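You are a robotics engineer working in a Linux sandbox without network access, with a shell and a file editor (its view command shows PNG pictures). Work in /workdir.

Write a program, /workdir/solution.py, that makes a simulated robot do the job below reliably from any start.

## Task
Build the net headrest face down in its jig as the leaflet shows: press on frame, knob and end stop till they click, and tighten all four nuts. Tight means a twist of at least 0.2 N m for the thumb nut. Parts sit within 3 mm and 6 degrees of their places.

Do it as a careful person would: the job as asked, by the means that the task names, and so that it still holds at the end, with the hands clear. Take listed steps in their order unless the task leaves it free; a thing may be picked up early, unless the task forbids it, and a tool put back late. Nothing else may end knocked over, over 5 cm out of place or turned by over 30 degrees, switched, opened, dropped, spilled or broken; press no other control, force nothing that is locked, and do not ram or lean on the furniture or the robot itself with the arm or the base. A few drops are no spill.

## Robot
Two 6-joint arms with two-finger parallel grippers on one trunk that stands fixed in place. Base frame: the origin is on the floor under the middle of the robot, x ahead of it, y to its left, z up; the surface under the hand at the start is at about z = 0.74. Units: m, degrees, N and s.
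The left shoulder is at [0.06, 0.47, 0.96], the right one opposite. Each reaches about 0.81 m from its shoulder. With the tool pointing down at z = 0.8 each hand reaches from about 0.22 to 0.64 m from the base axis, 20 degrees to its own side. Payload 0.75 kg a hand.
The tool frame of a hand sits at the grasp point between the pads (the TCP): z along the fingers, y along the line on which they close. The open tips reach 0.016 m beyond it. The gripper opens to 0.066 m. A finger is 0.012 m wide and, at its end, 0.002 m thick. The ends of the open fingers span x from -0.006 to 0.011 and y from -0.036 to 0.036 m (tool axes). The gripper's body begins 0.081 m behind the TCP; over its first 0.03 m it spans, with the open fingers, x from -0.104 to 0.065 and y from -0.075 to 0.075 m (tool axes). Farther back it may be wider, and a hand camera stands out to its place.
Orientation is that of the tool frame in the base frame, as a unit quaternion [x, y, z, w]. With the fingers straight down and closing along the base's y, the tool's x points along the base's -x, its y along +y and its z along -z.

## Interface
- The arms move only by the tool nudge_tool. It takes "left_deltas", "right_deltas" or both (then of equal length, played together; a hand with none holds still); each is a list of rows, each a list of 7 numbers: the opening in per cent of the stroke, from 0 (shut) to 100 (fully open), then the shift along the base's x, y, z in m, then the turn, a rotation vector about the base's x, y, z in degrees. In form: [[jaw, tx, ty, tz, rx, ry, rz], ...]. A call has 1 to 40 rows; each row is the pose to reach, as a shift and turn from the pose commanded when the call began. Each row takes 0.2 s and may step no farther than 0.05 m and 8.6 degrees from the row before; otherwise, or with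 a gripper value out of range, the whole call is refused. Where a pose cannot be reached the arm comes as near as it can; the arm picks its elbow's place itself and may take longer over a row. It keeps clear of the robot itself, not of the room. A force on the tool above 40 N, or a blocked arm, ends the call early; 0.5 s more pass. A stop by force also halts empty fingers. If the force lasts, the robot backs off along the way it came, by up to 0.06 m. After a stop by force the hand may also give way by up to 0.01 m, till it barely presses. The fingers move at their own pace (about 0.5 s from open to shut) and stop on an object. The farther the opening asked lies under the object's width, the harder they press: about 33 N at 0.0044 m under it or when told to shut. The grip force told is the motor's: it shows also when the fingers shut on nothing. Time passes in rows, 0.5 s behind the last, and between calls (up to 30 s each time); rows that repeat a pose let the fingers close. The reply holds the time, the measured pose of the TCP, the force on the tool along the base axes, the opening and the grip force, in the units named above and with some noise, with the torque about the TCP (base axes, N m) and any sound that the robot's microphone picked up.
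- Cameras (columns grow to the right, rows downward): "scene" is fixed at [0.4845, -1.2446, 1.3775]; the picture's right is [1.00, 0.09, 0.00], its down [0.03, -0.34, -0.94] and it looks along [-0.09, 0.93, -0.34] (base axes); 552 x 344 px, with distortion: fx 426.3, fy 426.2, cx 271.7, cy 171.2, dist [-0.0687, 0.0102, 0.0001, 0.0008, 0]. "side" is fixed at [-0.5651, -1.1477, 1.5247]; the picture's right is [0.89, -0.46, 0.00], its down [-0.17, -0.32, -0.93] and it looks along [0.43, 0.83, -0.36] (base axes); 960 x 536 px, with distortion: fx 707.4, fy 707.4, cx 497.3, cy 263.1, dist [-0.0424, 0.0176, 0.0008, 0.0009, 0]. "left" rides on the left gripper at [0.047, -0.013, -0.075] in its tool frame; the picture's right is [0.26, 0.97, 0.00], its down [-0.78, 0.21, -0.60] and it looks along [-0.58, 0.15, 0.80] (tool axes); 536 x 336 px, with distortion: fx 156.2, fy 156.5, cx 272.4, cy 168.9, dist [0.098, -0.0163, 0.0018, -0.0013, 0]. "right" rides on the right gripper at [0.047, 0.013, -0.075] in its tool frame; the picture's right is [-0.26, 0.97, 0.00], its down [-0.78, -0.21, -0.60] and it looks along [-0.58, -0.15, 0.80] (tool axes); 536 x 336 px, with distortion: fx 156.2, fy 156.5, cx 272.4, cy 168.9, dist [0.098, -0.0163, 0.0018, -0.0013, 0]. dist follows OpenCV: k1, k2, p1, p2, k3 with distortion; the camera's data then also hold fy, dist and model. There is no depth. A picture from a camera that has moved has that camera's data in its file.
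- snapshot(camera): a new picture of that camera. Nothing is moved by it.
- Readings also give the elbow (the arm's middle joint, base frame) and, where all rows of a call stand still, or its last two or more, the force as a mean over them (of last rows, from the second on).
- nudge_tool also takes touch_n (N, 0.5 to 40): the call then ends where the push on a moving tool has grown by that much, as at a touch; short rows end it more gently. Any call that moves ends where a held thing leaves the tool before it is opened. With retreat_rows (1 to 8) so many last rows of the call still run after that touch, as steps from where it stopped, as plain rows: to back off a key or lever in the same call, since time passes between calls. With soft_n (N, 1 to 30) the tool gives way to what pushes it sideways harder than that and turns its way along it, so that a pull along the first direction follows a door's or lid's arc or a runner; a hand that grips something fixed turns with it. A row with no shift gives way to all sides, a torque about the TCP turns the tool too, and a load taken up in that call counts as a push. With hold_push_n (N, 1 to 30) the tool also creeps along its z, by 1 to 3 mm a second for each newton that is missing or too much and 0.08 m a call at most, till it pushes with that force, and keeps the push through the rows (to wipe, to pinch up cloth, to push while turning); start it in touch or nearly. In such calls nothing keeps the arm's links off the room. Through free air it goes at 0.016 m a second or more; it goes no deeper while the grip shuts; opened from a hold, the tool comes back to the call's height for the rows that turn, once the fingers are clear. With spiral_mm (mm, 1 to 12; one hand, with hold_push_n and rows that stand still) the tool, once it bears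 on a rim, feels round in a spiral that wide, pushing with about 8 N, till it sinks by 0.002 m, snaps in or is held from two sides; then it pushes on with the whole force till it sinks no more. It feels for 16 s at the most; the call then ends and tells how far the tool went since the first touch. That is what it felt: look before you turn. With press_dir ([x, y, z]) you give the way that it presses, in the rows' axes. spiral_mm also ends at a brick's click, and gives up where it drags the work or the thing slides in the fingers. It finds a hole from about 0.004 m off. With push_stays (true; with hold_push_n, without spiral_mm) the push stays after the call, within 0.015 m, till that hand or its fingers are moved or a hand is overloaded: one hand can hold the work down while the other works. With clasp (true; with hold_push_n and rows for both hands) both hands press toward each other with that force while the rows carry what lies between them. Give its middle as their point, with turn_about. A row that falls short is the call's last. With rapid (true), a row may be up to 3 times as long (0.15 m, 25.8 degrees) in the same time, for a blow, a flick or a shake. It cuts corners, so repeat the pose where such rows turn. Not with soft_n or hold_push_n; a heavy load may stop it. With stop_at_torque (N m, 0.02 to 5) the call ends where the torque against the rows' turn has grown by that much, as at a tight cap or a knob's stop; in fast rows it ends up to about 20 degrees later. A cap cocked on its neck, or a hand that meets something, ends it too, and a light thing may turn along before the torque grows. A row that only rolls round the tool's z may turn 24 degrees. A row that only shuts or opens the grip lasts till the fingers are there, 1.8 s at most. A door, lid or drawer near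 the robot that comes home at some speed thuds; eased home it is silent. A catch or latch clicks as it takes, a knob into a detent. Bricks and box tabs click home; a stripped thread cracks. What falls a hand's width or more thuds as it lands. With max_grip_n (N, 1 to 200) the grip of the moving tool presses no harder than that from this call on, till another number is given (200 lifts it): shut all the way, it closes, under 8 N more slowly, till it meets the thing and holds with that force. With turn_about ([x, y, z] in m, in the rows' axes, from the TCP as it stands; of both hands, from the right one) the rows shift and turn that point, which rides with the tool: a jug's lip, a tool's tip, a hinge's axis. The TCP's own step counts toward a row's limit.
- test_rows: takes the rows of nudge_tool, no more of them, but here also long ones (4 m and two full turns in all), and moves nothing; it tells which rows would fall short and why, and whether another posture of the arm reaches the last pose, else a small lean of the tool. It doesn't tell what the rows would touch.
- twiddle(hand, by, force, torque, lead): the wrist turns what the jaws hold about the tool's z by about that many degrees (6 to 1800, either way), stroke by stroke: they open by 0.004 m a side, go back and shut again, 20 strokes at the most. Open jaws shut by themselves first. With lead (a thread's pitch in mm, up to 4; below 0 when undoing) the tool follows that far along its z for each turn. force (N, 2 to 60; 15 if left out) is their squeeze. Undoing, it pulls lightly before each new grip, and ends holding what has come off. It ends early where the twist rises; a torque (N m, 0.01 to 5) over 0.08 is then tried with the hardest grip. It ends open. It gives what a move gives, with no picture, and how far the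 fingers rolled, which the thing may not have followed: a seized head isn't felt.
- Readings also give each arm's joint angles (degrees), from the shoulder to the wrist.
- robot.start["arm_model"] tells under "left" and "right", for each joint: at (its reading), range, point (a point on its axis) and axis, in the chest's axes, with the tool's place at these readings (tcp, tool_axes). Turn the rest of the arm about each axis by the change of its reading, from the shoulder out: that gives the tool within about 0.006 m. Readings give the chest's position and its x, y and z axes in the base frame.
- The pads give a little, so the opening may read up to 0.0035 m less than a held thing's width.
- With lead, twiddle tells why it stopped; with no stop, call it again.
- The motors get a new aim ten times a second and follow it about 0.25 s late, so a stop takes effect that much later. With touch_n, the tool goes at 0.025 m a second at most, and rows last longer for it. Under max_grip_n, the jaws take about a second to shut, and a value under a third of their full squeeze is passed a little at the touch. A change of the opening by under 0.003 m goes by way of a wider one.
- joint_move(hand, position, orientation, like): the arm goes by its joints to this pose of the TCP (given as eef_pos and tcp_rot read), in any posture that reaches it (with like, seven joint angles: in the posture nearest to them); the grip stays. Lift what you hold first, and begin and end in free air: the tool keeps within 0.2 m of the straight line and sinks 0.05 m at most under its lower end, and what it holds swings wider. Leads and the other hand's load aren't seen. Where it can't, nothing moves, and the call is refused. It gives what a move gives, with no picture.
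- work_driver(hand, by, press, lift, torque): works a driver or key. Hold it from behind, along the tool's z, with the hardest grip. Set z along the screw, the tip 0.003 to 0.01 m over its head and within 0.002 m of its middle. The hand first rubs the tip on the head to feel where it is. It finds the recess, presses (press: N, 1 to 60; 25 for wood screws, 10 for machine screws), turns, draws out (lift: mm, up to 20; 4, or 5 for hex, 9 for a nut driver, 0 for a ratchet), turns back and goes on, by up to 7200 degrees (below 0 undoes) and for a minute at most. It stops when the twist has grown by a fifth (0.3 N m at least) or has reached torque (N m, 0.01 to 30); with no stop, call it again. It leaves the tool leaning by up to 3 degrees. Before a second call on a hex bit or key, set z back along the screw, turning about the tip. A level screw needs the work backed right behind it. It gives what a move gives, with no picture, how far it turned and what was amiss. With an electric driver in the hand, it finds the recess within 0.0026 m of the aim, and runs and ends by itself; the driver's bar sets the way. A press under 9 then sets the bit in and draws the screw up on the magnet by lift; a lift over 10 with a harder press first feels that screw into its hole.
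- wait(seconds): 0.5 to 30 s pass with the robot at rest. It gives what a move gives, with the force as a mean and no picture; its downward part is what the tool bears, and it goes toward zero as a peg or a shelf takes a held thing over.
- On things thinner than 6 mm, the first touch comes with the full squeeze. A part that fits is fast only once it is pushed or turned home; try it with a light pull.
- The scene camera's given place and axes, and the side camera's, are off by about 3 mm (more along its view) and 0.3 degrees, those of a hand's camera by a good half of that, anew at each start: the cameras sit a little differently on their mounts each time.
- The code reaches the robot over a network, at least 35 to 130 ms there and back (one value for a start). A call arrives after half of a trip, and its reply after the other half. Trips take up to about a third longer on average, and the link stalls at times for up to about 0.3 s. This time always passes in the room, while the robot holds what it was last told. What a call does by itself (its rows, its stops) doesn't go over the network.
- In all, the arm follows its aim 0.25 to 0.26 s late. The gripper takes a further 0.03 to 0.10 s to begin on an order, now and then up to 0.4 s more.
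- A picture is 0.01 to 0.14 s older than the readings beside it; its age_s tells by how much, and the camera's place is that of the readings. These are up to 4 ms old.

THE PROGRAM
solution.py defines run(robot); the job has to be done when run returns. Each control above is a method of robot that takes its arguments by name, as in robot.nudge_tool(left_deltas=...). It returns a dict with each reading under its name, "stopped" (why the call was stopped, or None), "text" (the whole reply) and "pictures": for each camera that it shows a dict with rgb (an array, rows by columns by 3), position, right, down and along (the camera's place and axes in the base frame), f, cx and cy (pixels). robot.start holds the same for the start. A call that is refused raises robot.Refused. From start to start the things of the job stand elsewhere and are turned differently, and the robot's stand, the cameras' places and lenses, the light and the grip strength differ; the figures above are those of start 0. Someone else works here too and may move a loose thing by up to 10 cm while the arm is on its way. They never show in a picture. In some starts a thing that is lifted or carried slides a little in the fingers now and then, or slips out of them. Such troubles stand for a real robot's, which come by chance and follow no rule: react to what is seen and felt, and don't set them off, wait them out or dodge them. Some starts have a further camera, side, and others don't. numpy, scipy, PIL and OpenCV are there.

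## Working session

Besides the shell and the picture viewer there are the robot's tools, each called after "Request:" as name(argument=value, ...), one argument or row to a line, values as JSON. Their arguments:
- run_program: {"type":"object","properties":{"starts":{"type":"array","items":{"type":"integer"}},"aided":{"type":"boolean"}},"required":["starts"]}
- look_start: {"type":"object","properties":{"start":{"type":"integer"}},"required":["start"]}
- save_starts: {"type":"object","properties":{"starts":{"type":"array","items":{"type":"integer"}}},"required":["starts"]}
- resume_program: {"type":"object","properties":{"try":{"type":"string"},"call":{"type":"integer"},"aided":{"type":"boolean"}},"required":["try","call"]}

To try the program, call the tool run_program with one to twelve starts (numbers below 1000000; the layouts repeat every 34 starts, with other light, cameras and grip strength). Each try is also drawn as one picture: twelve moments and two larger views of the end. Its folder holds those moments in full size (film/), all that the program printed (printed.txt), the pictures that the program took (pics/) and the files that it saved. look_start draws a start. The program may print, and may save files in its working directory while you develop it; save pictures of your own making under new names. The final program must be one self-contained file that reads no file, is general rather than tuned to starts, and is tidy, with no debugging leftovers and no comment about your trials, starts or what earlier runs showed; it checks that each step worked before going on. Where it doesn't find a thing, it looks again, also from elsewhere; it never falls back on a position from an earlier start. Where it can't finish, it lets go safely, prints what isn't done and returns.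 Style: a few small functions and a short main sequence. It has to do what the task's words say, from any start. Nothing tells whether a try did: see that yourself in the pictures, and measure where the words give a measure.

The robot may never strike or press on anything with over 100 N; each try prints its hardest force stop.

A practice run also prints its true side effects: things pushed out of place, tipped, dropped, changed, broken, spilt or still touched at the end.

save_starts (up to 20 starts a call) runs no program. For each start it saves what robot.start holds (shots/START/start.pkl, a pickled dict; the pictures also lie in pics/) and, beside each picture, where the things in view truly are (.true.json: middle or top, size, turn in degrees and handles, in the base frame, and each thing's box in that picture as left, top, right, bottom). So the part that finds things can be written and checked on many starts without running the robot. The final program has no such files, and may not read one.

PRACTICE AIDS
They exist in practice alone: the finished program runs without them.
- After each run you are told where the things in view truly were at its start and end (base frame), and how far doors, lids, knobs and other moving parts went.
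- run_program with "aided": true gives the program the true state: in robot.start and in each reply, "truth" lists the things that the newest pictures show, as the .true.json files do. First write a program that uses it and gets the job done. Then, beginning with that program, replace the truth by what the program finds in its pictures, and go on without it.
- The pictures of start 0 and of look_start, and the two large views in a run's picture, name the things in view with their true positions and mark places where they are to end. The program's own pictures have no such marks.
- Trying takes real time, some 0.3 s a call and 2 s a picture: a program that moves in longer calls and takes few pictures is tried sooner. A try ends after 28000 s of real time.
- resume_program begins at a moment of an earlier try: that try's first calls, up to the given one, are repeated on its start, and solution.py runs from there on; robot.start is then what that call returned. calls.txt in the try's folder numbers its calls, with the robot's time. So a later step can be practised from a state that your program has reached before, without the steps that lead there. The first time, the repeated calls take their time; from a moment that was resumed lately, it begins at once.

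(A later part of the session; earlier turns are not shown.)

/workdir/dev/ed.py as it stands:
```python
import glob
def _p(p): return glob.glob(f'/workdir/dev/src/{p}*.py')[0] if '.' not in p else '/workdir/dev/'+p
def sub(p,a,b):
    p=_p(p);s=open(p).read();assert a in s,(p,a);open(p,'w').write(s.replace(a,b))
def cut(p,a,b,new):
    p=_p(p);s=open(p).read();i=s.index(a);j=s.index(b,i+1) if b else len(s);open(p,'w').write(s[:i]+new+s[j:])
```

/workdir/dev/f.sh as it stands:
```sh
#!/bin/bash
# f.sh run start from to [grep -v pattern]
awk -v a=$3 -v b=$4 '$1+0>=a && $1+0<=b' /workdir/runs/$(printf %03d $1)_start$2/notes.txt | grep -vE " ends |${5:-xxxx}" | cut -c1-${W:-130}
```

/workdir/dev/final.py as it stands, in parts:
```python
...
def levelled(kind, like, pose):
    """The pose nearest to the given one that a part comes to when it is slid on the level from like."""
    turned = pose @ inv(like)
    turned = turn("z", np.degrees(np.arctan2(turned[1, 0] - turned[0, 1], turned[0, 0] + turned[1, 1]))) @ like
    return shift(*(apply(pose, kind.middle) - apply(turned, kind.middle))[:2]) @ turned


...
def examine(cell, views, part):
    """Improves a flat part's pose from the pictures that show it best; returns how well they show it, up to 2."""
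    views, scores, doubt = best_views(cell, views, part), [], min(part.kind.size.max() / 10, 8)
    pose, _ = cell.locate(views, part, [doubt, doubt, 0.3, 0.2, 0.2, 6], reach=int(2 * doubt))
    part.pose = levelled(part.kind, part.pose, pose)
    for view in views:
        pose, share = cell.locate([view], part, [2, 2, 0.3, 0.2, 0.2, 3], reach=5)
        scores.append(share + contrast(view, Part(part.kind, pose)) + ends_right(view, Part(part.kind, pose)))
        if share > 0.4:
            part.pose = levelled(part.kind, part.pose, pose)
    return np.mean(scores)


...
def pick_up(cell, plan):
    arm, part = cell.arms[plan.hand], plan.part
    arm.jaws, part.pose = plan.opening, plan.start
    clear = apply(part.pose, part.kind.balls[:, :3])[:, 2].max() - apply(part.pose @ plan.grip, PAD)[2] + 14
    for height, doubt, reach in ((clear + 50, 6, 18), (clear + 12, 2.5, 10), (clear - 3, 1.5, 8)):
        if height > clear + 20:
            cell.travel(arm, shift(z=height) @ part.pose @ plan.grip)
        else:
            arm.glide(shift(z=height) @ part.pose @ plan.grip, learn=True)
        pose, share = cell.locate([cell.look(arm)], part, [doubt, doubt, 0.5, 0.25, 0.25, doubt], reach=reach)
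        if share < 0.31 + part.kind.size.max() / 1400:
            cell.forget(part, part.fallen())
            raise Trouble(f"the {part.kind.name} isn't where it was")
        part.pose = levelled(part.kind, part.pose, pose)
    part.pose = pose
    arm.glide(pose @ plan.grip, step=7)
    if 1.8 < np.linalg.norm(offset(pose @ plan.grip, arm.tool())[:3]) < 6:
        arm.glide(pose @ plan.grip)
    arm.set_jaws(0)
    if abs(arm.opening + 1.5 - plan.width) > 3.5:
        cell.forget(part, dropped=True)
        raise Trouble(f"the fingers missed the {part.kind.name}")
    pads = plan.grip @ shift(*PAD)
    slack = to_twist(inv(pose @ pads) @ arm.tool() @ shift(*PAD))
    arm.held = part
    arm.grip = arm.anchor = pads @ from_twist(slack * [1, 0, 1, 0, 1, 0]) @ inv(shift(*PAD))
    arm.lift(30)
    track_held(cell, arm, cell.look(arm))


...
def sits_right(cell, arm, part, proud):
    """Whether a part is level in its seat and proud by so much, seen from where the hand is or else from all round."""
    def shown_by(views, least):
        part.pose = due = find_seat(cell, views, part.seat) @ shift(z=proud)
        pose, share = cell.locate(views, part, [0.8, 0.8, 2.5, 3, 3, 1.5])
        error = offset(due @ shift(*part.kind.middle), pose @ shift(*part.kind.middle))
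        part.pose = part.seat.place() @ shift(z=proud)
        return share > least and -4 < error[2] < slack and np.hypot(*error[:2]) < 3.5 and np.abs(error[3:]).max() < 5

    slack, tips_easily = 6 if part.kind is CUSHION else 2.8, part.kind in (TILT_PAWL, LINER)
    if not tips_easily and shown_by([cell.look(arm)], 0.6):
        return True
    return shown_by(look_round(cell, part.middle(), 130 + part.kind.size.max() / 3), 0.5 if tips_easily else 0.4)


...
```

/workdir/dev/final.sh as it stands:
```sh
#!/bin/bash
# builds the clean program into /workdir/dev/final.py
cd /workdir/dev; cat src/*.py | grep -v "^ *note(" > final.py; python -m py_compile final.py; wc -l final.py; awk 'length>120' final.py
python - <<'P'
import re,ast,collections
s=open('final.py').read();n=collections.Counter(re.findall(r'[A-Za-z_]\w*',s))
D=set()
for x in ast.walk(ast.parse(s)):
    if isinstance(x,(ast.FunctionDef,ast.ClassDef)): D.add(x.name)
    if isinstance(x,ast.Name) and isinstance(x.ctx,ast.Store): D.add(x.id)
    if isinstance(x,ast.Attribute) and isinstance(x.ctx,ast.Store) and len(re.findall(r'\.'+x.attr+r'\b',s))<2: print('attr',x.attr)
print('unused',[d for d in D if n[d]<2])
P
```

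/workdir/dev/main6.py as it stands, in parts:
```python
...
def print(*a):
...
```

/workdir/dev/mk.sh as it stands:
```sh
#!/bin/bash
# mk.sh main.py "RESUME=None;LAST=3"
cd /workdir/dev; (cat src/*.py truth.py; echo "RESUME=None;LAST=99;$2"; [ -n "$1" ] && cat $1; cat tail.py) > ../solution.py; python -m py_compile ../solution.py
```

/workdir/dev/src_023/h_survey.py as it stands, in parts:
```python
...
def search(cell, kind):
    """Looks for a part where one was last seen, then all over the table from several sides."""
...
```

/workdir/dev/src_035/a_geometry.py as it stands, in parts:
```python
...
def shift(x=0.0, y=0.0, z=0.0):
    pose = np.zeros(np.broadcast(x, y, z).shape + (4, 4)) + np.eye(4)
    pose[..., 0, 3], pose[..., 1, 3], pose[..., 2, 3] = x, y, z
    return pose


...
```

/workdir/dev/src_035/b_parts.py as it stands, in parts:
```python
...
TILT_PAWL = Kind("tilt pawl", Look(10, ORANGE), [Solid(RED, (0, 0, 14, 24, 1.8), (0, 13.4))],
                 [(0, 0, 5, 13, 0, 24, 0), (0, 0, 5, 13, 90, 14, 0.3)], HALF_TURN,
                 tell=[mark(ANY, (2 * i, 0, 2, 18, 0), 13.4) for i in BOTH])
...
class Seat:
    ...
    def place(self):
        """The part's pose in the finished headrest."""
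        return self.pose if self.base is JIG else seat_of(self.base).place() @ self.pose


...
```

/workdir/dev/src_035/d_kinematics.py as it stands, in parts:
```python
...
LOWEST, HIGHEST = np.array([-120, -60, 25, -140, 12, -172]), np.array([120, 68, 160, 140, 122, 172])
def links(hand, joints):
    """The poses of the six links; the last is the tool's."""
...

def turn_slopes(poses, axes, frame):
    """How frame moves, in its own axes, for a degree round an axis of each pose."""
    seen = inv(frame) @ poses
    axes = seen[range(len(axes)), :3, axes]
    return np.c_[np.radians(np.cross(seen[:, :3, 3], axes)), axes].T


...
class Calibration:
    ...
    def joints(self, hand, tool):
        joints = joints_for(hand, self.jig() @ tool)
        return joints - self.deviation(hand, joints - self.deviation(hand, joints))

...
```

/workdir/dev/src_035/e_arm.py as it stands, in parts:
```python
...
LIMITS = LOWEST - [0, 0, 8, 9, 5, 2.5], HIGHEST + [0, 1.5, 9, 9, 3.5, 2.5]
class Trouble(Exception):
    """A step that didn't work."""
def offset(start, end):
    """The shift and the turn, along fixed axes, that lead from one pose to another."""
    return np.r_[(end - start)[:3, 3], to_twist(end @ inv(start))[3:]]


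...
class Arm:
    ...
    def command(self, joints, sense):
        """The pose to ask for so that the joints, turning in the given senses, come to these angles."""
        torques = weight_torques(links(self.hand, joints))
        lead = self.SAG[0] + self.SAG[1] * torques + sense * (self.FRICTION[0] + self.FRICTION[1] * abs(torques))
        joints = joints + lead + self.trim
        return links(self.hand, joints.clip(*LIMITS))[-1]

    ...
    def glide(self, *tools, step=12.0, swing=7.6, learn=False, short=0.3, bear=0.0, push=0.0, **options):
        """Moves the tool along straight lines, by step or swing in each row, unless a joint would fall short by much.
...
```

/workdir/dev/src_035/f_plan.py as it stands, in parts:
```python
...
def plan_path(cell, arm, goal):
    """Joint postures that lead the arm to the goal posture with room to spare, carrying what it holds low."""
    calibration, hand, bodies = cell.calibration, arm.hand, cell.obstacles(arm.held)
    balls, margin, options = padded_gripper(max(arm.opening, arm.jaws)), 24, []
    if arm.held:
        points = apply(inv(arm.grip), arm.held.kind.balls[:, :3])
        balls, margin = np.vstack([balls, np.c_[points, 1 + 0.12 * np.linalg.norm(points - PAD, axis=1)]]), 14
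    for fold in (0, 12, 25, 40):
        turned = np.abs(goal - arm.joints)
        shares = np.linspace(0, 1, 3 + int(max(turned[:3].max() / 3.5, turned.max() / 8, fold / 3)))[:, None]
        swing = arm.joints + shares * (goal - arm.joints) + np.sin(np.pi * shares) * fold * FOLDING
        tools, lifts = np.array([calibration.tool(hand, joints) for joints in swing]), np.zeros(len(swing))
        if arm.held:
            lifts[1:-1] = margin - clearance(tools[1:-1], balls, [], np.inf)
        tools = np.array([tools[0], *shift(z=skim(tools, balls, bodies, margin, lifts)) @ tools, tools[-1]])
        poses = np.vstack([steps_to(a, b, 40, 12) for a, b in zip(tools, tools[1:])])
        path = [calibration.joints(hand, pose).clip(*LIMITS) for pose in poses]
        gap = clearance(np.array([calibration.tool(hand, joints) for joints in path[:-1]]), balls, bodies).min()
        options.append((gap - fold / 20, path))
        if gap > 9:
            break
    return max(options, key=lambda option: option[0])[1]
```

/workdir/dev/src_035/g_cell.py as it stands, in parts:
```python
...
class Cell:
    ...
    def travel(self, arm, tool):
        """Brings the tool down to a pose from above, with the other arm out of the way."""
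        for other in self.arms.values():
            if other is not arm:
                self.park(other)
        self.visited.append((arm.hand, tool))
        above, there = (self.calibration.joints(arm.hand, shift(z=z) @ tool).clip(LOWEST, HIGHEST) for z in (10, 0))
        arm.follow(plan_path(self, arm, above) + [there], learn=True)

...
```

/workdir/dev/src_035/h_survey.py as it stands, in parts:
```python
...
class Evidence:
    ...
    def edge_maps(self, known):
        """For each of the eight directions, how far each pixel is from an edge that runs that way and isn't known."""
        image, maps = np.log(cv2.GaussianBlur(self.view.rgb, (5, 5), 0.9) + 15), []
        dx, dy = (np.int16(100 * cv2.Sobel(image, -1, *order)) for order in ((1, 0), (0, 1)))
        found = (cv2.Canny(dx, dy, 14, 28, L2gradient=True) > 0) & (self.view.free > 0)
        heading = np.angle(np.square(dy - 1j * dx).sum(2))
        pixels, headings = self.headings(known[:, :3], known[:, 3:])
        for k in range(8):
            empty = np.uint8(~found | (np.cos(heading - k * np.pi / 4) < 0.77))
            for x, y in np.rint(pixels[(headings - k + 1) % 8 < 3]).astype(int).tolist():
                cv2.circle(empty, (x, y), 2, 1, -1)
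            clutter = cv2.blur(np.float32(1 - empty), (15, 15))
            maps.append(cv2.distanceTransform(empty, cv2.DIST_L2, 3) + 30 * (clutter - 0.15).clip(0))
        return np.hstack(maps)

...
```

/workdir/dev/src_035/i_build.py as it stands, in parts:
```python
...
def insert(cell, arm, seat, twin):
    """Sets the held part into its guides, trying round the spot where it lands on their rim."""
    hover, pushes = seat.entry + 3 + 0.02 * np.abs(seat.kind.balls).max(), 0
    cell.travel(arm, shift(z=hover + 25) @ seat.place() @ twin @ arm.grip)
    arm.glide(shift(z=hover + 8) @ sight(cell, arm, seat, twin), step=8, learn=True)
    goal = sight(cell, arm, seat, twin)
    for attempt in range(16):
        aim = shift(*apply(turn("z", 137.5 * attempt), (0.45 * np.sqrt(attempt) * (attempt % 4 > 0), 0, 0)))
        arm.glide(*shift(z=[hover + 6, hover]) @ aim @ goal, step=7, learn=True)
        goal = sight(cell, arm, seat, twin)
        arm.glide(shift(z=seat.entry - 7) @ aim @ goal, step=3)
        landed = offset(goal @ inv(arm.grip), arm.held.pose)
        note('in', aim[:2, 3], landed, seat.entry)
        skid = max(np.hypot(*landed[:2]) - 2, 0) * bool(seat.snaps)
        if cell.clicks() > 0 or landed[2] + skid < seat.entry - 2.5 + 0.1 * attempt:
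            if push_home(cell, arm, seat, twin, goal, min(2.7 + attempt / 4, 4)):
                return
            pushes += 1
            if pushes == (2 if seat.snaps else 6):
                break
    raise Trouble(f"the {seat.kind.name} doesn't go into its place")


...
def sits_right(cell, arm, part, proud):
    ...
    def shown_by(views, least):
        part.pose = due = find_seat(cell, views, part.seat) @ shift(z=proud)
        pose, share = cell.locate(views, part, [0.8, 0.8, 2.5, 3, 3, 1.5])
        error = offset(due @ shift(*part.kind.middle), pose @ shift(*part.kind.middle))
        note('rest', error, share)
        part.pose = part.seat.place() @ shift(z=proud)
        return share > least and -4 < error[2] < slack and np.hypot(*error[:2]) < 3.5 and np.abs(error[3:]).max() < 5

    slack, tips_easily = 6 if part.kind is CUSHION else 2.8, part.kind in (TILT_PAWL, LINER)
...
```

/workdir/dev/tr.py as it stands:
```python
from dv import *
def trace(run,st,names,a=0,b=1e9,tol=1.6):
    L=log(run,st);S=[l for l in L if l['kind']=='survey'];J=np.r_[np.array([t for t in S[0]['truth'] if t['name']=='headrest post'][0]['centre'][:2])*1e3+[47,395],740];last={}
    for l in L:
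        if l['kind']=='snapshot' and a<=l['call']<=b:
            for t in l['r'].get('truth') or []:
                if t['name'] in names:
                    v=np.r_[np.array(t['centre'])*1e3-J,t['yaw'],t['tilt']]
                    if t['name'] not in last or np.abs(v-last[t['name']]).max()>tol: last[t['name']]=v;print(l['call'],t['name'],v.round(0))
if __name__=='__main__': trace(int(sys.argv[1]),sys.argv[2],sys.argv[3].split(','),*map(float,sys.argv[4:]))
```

```bash
cd /workdir/dev; for f in ../runs/03[45]_start*/notes.txt; do awk -v f=$f '/== step/{k=($0~/tilt pawl/)} k&&/ rest /{r=$0} k&&/ truth /&&r{print substr(f,10,11),r,$(NF-2);r=""}' $f; done | awk '{a=0;gsub(/[][]/,"");for(i=8;i<=10;i++) if($i>a) a=$i; else if(-$i>a) a=-$i; if(a>4.2||$11<0.62||$12>1) print}'
cat > e36.py <<'P'
from ed import *
sub('d_kinematics','''def turn_slopes(''','''def limited(joints, lowest=LOWEST, highest=HIGHEST):
    """Joint angles within limits; shoulder and wrist make up for an elbow that can't stretch as far as asked."""
    return (joints + max(lowest[2] - joints[2], 0) * np.array([0, -0.5, 1, 0, -0.5, 0])).clip(lowest, highest)


def turn_slopes(''')
sub('e_arm','''        joints = joints + lead + self.trim
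        return links(self.hand, joints.clip(*LIMITS))[-1]''','''        return links(self.hand, limited(joints + lead + self.trim, *LIMITS))[-1]''')
sub('f_plan','calibration.joints(hand, pose).clip(*LIMITS) for','limited(calibration.joints(hand, pose), *LIMITS) for')
sub('g_cell','self.calibration.joints(arm.hand, shift(z=z) @ tool).clip(LOWEST, HIGHEST) for','limited(self.calibration.joints(arm.hand, shift(z=z) @ tool)) for')
sub('i_build','''twin @ arm.grip)
    arm.glide(shift(z=hover + 8)''','''twin @ arm.grip)
    if offset(seat.place(), arm.held.pose)[2] < seat.entry:
        raise Trouble(f"the {arm.hand} arm doesn't reach")
    arm.glide(shift(z=hover + 8)''')
sub('i_build','''        return share > least and -4 < error[2] < slack and np.hypot(*error[:2]) < 3.5 and np.abs(error[3:]).max() < 5
''','''        rise = error[2] + np.radians(np.abs(error[[4, 3]])) @ part.kind.size[:2] / 2
        square = np.abs(error[3:]).max() < (8.5 if part.kind is TILT_PAWL else 5) and rise < slack + 2
        return share > least and -4 < error[2] < slack and np.hypot(*error[:2]) < 3.5 and square
''')
sub('j_main','range(8)','range(12)')
P
python e36.py; grep -h -A1 " rest " ../runs/029_start76/notes.txt | sed -n '/^496/,/^503 .* truth/p'; grep -A2 "^339 .* rest" ../runs/035_start164/notes.txt; grep -A2 "^286 .* rest" ../runs/029_start68/notes.txt; cat > sh.py <<'P'
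import glob,re,collections,numpy as np
D=collections.defaultdict(list)
for f in sorted(glob.glob('/workdir/runs/0[23]*_start*/notes.txt')):
    if int(f.split('/')[-2][:3])<29: continue
    S=[]
    for l in open(f):
        m=re.search(r' plan (.*) (left|right) ',l)
        if m: k=m.group(1);S=[]
        m=re.search(r' seen \[(.*)\] (\S+)',l)
        if m:
            e=np.array(m.group(1).split(),float);S.append((float(m.group(2)),np.hypot(*e[:2])))
            if len(S)==3: D[k].append((round(S[0][0]-min(S[1][0],S[2][0]),2),round(max(S[1][1],S[2][1]),1),f.split('/')[-2][1:].replace('_start','/'),l.split()[0]))
for k,v in D.items(): print(k,len(v),[' '.join(map(str,x)) for x in sorted(v)[-3:]],[' '.join(map(str,x)) for x in sorted(v,key=lambda x:x[1])[-2:]])
P
python sh.py
```

```text
34_start153 199 517s rest 0.1 0.2 -0.3 0.0 -5.2 -0.3 0.74 0
34_start155 191 471s rest 0.8 0.6 -0.5 -0.2 -4.5 -0.2 0.77 0
35_start168 283 783s rest 0.7 -0.4 0.2 0.6 -6.3 -0.1 0.73 0
35_start177 262 653s rest 0.6 3.0 0.7 3.7 -1.8 -4.5 0.36 24
35_start177 343 901s rest 0.4 0.3 -0.8 -0.6 -7.2 0.0 0.78 0
35_start177 513 1319s rest -0.8 0.3 0.2 1.5 -2.9 1.3 0.45 30
496 1290s rest [-0.6 -0.1 9.8 2.4 -0.5 7.1] 0.57
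503 1313s rest [-0.4 -4.1 10.2 -7.7 0.4 6.3] 0.73
503 1313s TROUBLE the post doesn't sit right
--
570 1520s rest [0.8 -0.4 -0.9 0.4 2.3 0.0] 0.72
570 1520s truth [-132.0 1.0 73.0] 0.00 0 [46.0 100.0]
--
640 1693s rest [0.9 -0.9 -2.5 -1.4 1.7 -0.0] 0.67
640 1693s truth [-42.0 -53.0 65.0] 0.00 0 [59.0 72.0]
--
666 1741s rest [0.5 -0.4 -1.6 -4.4 7.4 -0.1] 0.58
674 1777s rest [0.1 1.3 -2.3 0.4 0.6 0.4] 0.71
674 1777s truth [-41.0 -53.0 65.0] 0.00 0 [59.0 72.0]
--
699 1828s rest [0.3 1.5 -0.4 0.1 0.2 -0.0] 0.91
699 1828s truth [-149.0 1.0 99.0] 180.00 0 [93.0 105.0]
--
724 1865s rest [2.8 0.6 -2.4 -0.8 3.5 -0.0] 0.66
724 1865s strokes right 12 [0.1 0.4 -0.9]
--
842 2166s rest [0.0 0.8 -3.5 0.7 1.3 -0.0] 0.58
842 2166s truth [-261.0 144.0 7.0] -85.00 0 [0.0 14.0]
--
865 2207s rest [0.7 -0.3 1.9 -0.0 -0.3 0.0] 0.12
873 2240s rest [0.9 1.5 -0.6 0.8 1.0 -0.0] 0.10
873 2240s TROUBLE the thumb nut doesn't sit right
--
967 2507s rest [0.6 2.3 -3.1 -0.5 -0.6 0.0] 0.77
967 2507s strokes left 17 [0.3 0.1 -1.0]
--
1088 2860s rest [-0.3 0.9 -2.0 -0.7 -0.1 0.0] 0.68
1088 2860s truth [-42.0 64.0 79.0] 105.00 0 [72.0 86.0]
--
1110 2896s rest [-0.7 -0.3 -0.8 0.4 -0.4 0.0] 0.73
1110 2896s strokes right 20 [-0.1 0.2 -1.0]
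--
1190 3144s rest [0.2 0.6 -0.7 0.7 1.7 0.1] 0.67
1190 3144s truth [-42.0 64.0 79.0] 106.00 0 [72.0 86.0]
--
1216 3187s rest [-0.3 0.6 1.5 1.1 -1.9 0.0] 0.60
1216 3187s strokes left 25 [0.0 0.0 -1.0]
--
1281 3422s rest [0.4 0.1 0.0 0.1 -3.0 0.0] 0.74
1281 3422s truth [-42.0 64.0 79.0] 106.00 0 [72.0 86.0]
339 757s rest [0.2 0.5 -0.5 0.9 -5.8 0.5] 0.65
346 780s rest [-1.0 0.1 0.3 -0.1 0.3 -0.2] 0.70
346 780s truth [-132.0 -1.0 73.0] 0.00 0 [46.0 100.0]
286 599s rest [0.9 1.3 -3.5 2.1 -5.6 0.8] 0.67
293 622s rest [-0.6 0.4 -1.3 0.2 -0.3 0.3] 0.69
293 622s truth [-132.0 1.0 73.0] 0.00 0 [46.0 100.0]
net panel 67 ['0.19 0.4 31/127 84', '0.34 4.1 35/169 77', '0.44 3.0 30/111 80'] ['0.44 3.0 30/111 80', '0.34 4.1 35/169 77']
cushion 87 ['0.24 0.4 31/143 117', '0.24 0.6 35/168 176', '0.25 0.9 31/134 173'] ['0.01 2.0 35/168 160', '0.02 2.1 31/134 157']
frame 84 ['0.04 0.6 31/138 250', '0.05 0.2 30/104 265', '0.05 0.2 30/109 226'] ['0.0 0.7 31/125 152', '-0.02 0.7 31/143 140']
tilt pawl 105 ['0.15 0.5 30/105 220', '0.16 0.3 35/168 359', '0.17 0.2 31/133 388'] ['-0.23 2.6 35/168 305', '-0.21 2.7 29/76 220']
liner 170 ['0.29 0.6 29/95 377', '0.3 0.4 35/172 270', '0.34 0.4 35/171 321'] ['0.02 0.7 35/173 338', '0.21 0.9 29/84 177']
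saddle 61 ['0.05 0.3 31/133 455', '0.07 0.2 35/170 399', '0.07 0.2 35/173 530'] ['-0.03 0.6 30/107 285', '-0.04 0.6 30/108 270']
lift pawl 64 ['0.1 0.5 29/72 310', '0.1 0.8 34/152 278', '0.11 0.1 35/166 279'] ['-0.01 0.7 34/145 319', '0.1 0.8 34/152 278']
post 84 ['0.1 0.2 35/170 452', '0.11 0.8 35/173 591', '0.13 0.6 30/105 359'] ['0.0 0.9 34/148 492', '-0.07 0.9 35/168 608']
clamp 210 ['0.12 0.6 29/92 362', '0.13 0.2 30/107 333', '0.15 0.3 30/108 253'] ['-0.02 1.0 35/170 623', '-0.1 1.5 30/108 344']
cover 70 ['0.06 0.3 35/174 375', '0.08 0.4 29/79 688', '0.21 0.3 35/168 750'] ['0.0 0.6 34/149 445', '0.01 0.8 30/115 482']
thumb nut 260 ['0.24 0.4 29/76 895', '0.25 0.5 30/108 540', '0.25 0.7 29/69 585'] ['-0.15 3.7 29/69 731', '0.04 3.9 29/69 720']
knob 62 ['0.11 0.6 29/79 603', '0.12 0.4 30/111 1042', '0.15 2.4 34/147 136'] ['-0.06 2.3 29/76 1287', '0.15 2.4 34/147 136']
end stop 57 ['0.14 0.4 31/127 832', '0.16 0.3 29/83 863', '0.16 0.4 31/128 264'] ['0.08 0.6 31/134 1018', '0.1 0.6 34/147 968']
```

```bash
cd /workdir/dev; W=120 ./f.sh 35 170 129 200 | grep -v "held" | head -24;  python tr.py 35 170 "net panel" 130 200 2.5 | tr '\n' ';' | sed 's/net panel//g; s/  */ /g'; echo; W=120 ./f.sh 35 171 60 131 | grep -v "held\|found" | head -16; python tr.py 35 171 "net panel" 60 135 2.5 | tr '\n' ';' | sed 's/net panel//g; s/  */ /g'
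```

```text
129 420s fallen thumb nut 3:1.24-0.00 176:1.22-0.31 [-126.1 -81.4 8.9]
129 420s found fallen thumb nut 1.24 [-125.6 -79.4 7.0] 0.00
129 420s truth [-258.0 140.0 7.0] 233.00 0 [0.0 14.0]
129 420s truth [-126.0 -81.0 7.0] 172.00 0 [0.0 14.0]
129 420s plan net panel left 5.13 [-53.7 6.3 22.9] [90.0 -8.0 -156.0] [0.0 0.0 10.0]
131 435s seen [0.5 -0.5 -1.1 -0.0 -0.1 -0.3] 0.73
133 437s seen [0.1 -0.3 -1.6 0.0 0.1 -0.1] 0.66
135 439s seen [-0.2 0.2 -1.4 0.3 -0.0 -0.0] 0.61
136 441s at grip [1.6 -0.3 1.1 -0.1 -0.0 -0.0]
137 442s closer [1.3 -1.3 0.1 0.2 -0.2 0.1]
138 444s width 15.70 16.68 [0.8 -1.2 0.6 0.3 -0.4 0.3]
147 458s in [0.0 0.0] [0.9 -3.2 6.7 -0.6 -0.6 -0.4] 9
150 462s in [-0.3 0.3] [1.3 -2.6 7.2 -0.2 -0.5 -0.4] 9
153 467s in [0.1 -0.6] [0.3 -3.0 4.9 -0.3 -0.2 -0.2] 9
155 469s down [3.3 -4.9 5.6 -0.4 -0.6 0.1] 0.00 0
158 473s in [0.5 0.6] [3.6 -2.4 6.9 -0.3 -0.6 -0.1] 9
161 478s in [0.0 0.0] [0.0 -2.4 6.4 -0.1 -0.4 -0.3] 9
163 480s down [4.0 -5.8 6.1 -0.2 -1.2 0.2] 0.00 0
166 485s in [0.8 -0.5] [2.3 -4.1 7.8 -0.4 -0.5 -0.4] 9
169 489s in [-0.3 1.1] [1.7 -2.6 9.1 -0.2 -0.6 -0.3] 9
172 493s in [-0.5 -1.1] [1.8 -1.2 7.6 0.2 -0.2 0.3] 9
175 498s in [0.0 0.0] [0.2 -4.1 6.4 -0.4 -0.3 -0.2] 9
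177 500s down [3.1 -5.7 5.7 0.1 -0.7 0.0] 0.00 0
180 504s in [-1.2 0.5] [0.8 0.4 7.9 -0.1 -0.5 0.0] 9
131 [-13. 276. 11. 175. 0.];140 [-13. 276. 44. 175. 3.];142 [ -3. 2. 60. -90. 3.];144 [ 0. 5. 42. -90. 3.];146 [ -1. 6. 33. -90. 3.];152 [ -1. 3. 33. -90. 4.];155 [ 2. -1. 26. -90. 4.];157 [ -3. 6. 34. -90. 4.];163 [ 2. -1. 26. -90. 4.];165 [ 1. 4. 34. -90. 4.];171 [ -2. 5. 32. -90. 3.];174 [ 0. 3. 37. -90. 3.];177 [ 2. -1. 25. -90. 3.];179 [ -2. 6. 34. -90. 3.];182 [ 1. 2. 37. -90. 3.];185 [ 0. -1. 24. -90. 3.];187 [ 0. 8. 33. -90. 2.];190 [ 2. 1. 27. -90. 4.];192 [ -2. 4. 34. -90. 4.];198 [ 2. -1. 25. -90. 3.];
70 200s leaflet 1.00 [167.0 45.0 0.0 0.0 0.0 6.0]
70 200s plan net panel left 2.50 [-52.4 6.3 21.9] [90.0 0.0 -156.0] [0.0 0.0 10.0]
73 240s seen [-0.1 -0.8 -2.2 -0.1 -0.1 -0.1] 0.79
75 242s seen [0.3 0.1 -2.3 0.2 -0.1 0.0] 0.72
77 244s seen [-0.4 -0.1 -2.0 0.6 -0.1 -0.0] 0.75
78 246s at grip [0.2 0.8 -0.0 0.2 0.0 0.1]
79 248s width 15.50 15.30 [-0.5 0.9 -1.4 0.2 -0.0 0.2]
88 261s in [0.0 0.0] [1.9 -1.2 6.5 -0.2 -0.2 0.2] 9
90 263s down [2.3 -4.7 5.9 -0.3 -1.0 0.6] 0.00 0
93 268s in [-0.3 0.3] [1.9 -2.3 7.4 -0.5 -0.5 0.1] 9
96 272s in [0.1 -0.6] [0.3 0.2 4.4 -0.0 -0.2 0.2] 9
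98 274s down [1.4 -4.0 4.8 -1.1 -0.6 0.3] 0.00 0
101 279s in [0.5 0.6] [2.8 -1.8 8.2 -0.6 -0.7 0.2] 9
104 283s in [0.0 0.0] [1.1 -1.7 6.6 -0.3 -0.3 0.2] 9
106 285s down [1.3 -4.6 4.8 -1.1 -0.5 0.2] 0.00 0
109 290s in [0.8 -0.5] [2.0 -3.1 7.8 -0.3 -0.1 0.1] 9
61 [ -17. 218. 11. -178. 0.];81 [ -18. 220. 38. -177. 0.];83 [ -3. 0. 54. -90. 2.];85 [ 2. -2. 48. -90. 1.];87 [ -2. 1. 32. -90. 2.];90 [ 2. -6. 29. -89. 1.];92 [ 0. 1. 36. -89. 1.];95 [ 2. -2. 38. -90. 1.];98 [ 1. -5. 28. -90. 2.];100 [ 0. 0. 37. -90. 2.];106 [ 1. -6. 27. -90. 2.];108 [ 1. 0. 37. -90. 2.];114 [ 1. -7. 28. -90. 2.];116 [ 2. -3. 39. -90. 1.];119 [ 1. -4. 27. -90. 2.];121 [ 2. -6. 34. -90. 3.];123 [ 0. -1. 38. -90. 2.];126 [ -3. 1. 29. -90. 2.];129 [ 1. -4. 27. -90. 2.];131 [ 5. -9. 45. -90. 3.];134 [-28. 250. 38. 9. 3.];
```

```bash
cd /workdir/dev; cat > e37.py <<'P'
from ed import *
sub('i_build',"0.5 if tips_easily else 0.4)","0.56 if tips_easily else 0.4)")
sub('i_build','''    for height, doubt, reach in ((clear + 50''','''    least = 0.31 + part.kind.size.max() / 1400
    for height, doubt, reach in ((clear + 50''')
sub('i_build','''if share < 0.31 + part.kind.size.max() / 1400:''','''if share < least:''')
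sub('i_build','''        part.pose = levelled(part.kind, part.pose, pose)
    part.pose = pose
''','''        if part.kind.size.max() > 150:
            least = max(least, share - 0.27)
        part.pose = levelled(part.kind, part.pose, pose)
    part.pose = pose
''')
P
python e37.py; ./mk.sh main6.py "TIGHT=1;AIDED=0;MODES={}"; (timeout 550 python mock.py 7 2>&1 | tail -4) & (timeout 550 python mock.py 0 2>&1 | tail -4); wait; ./final.sh; sed -n 1,40p final.py; grep -n "#" final.py | cut -c1-130
```

```text
783 1795s ALL DONE
mock 0 done at 1801 s, cpu 108
r None 25 gap 6 at 24 jump 4 t 0.10 [283 284 283 280 273 262 248 231 209 185 157 147 120] 
r knob 16 gap 7 at 0 jump 5 t 0.73 [ 30  66 102 138 138 138 138 138 138 138 126 126 126 120 139 139 139] tilt 2
850 1826s ALL DONE
mock 7 done at 1832 s, cpu 107
2034 final.py
attr __doc__
unused []
"""Builds the net headrest in its jig with two arms and their hand cameras.

Lengths are in millimetres and angles in degrees; poses are 4 x 4 matrices in the jig's frame: origin on the table
under the middle of the net panel's place, x away from the robot, z up.
"""
import collections
import contextlib
import functools
import itertools

import cv2
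import numpy as np
from scipy.spatial import ConvexHull
from scipy.spatial.transform import Rotation

cv2.setNumThreads(1)

TABLE = 740.0


# ---------------------------------------------------------------- poses

def shift(x=0.0, y=0.0, z=0.0):
    pose = np.zeros(np.broadcast(x, y, z).shape + (4, 4)) + np.eye(4)
    pose[..., 0, 3], pose[..., 1, 3], pose[..., 2, 3] = x, y, z
    return pose


def turn(axis, degrees):
    i, j = {"x": (1, 2), "y": (2, 0), "z": (0, 1)}[axis]
    pose = np.zeros(np.shape(degrees) + (4, 4)) + np.eye(4)
    pose[..., i, i] = pose[..., j, j] = np.cos(np.radians(degrees))
    pose[..., j, i] = np.sin(np.radians(degrees))
    pose[..., i, j] = -pose[..., j, i]
    return pose


def from_twist(twist):
    pose = shift(*twist[:3])
    pose[:3, :3] = cv2.Rodrigues(np.radians(np.asarray(twist[3:], float)))[0]
21:# ---------------------------------------------------------------- poses
69:# ---------------------------------------------------------------- shapes
230:# ---------------------------------------------------------------- the kit
232:# How a solid's side and top differ from what lies behind them in a picture.
418:# The part of the table that the post will overhang.
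421:# Room to keep out of: round the leaflet (from the middle of its lower edge) and the robot's stand (base frame).
426:# One finger and its knuckle in the tool's frame, with y counted from the fingertip's inner face.
449:# ---------------------------------------------------------------- pictures
603:# ---------------------------------------------------------------- kinematics
735:# ---------------------------------------------------------------- arms
878:# ---------------------------------------------------------------- planning
1239:# ---------------------------------------------------------------- the work cell
1343:# ---------------------------------------------------------------- finding things
1754:# ---------------------------------------------------------------- handling
2007:# ---------------------------------------------------------------- the job
```

```bash
cd /workdir/dev; cp final.py ../solution.py; cp final.py final_036.py; cp -r src src_036; grep -n "truth\|open(\|note(\|pickle\|DEV" ../solution.py
```

```text
(no output)
```

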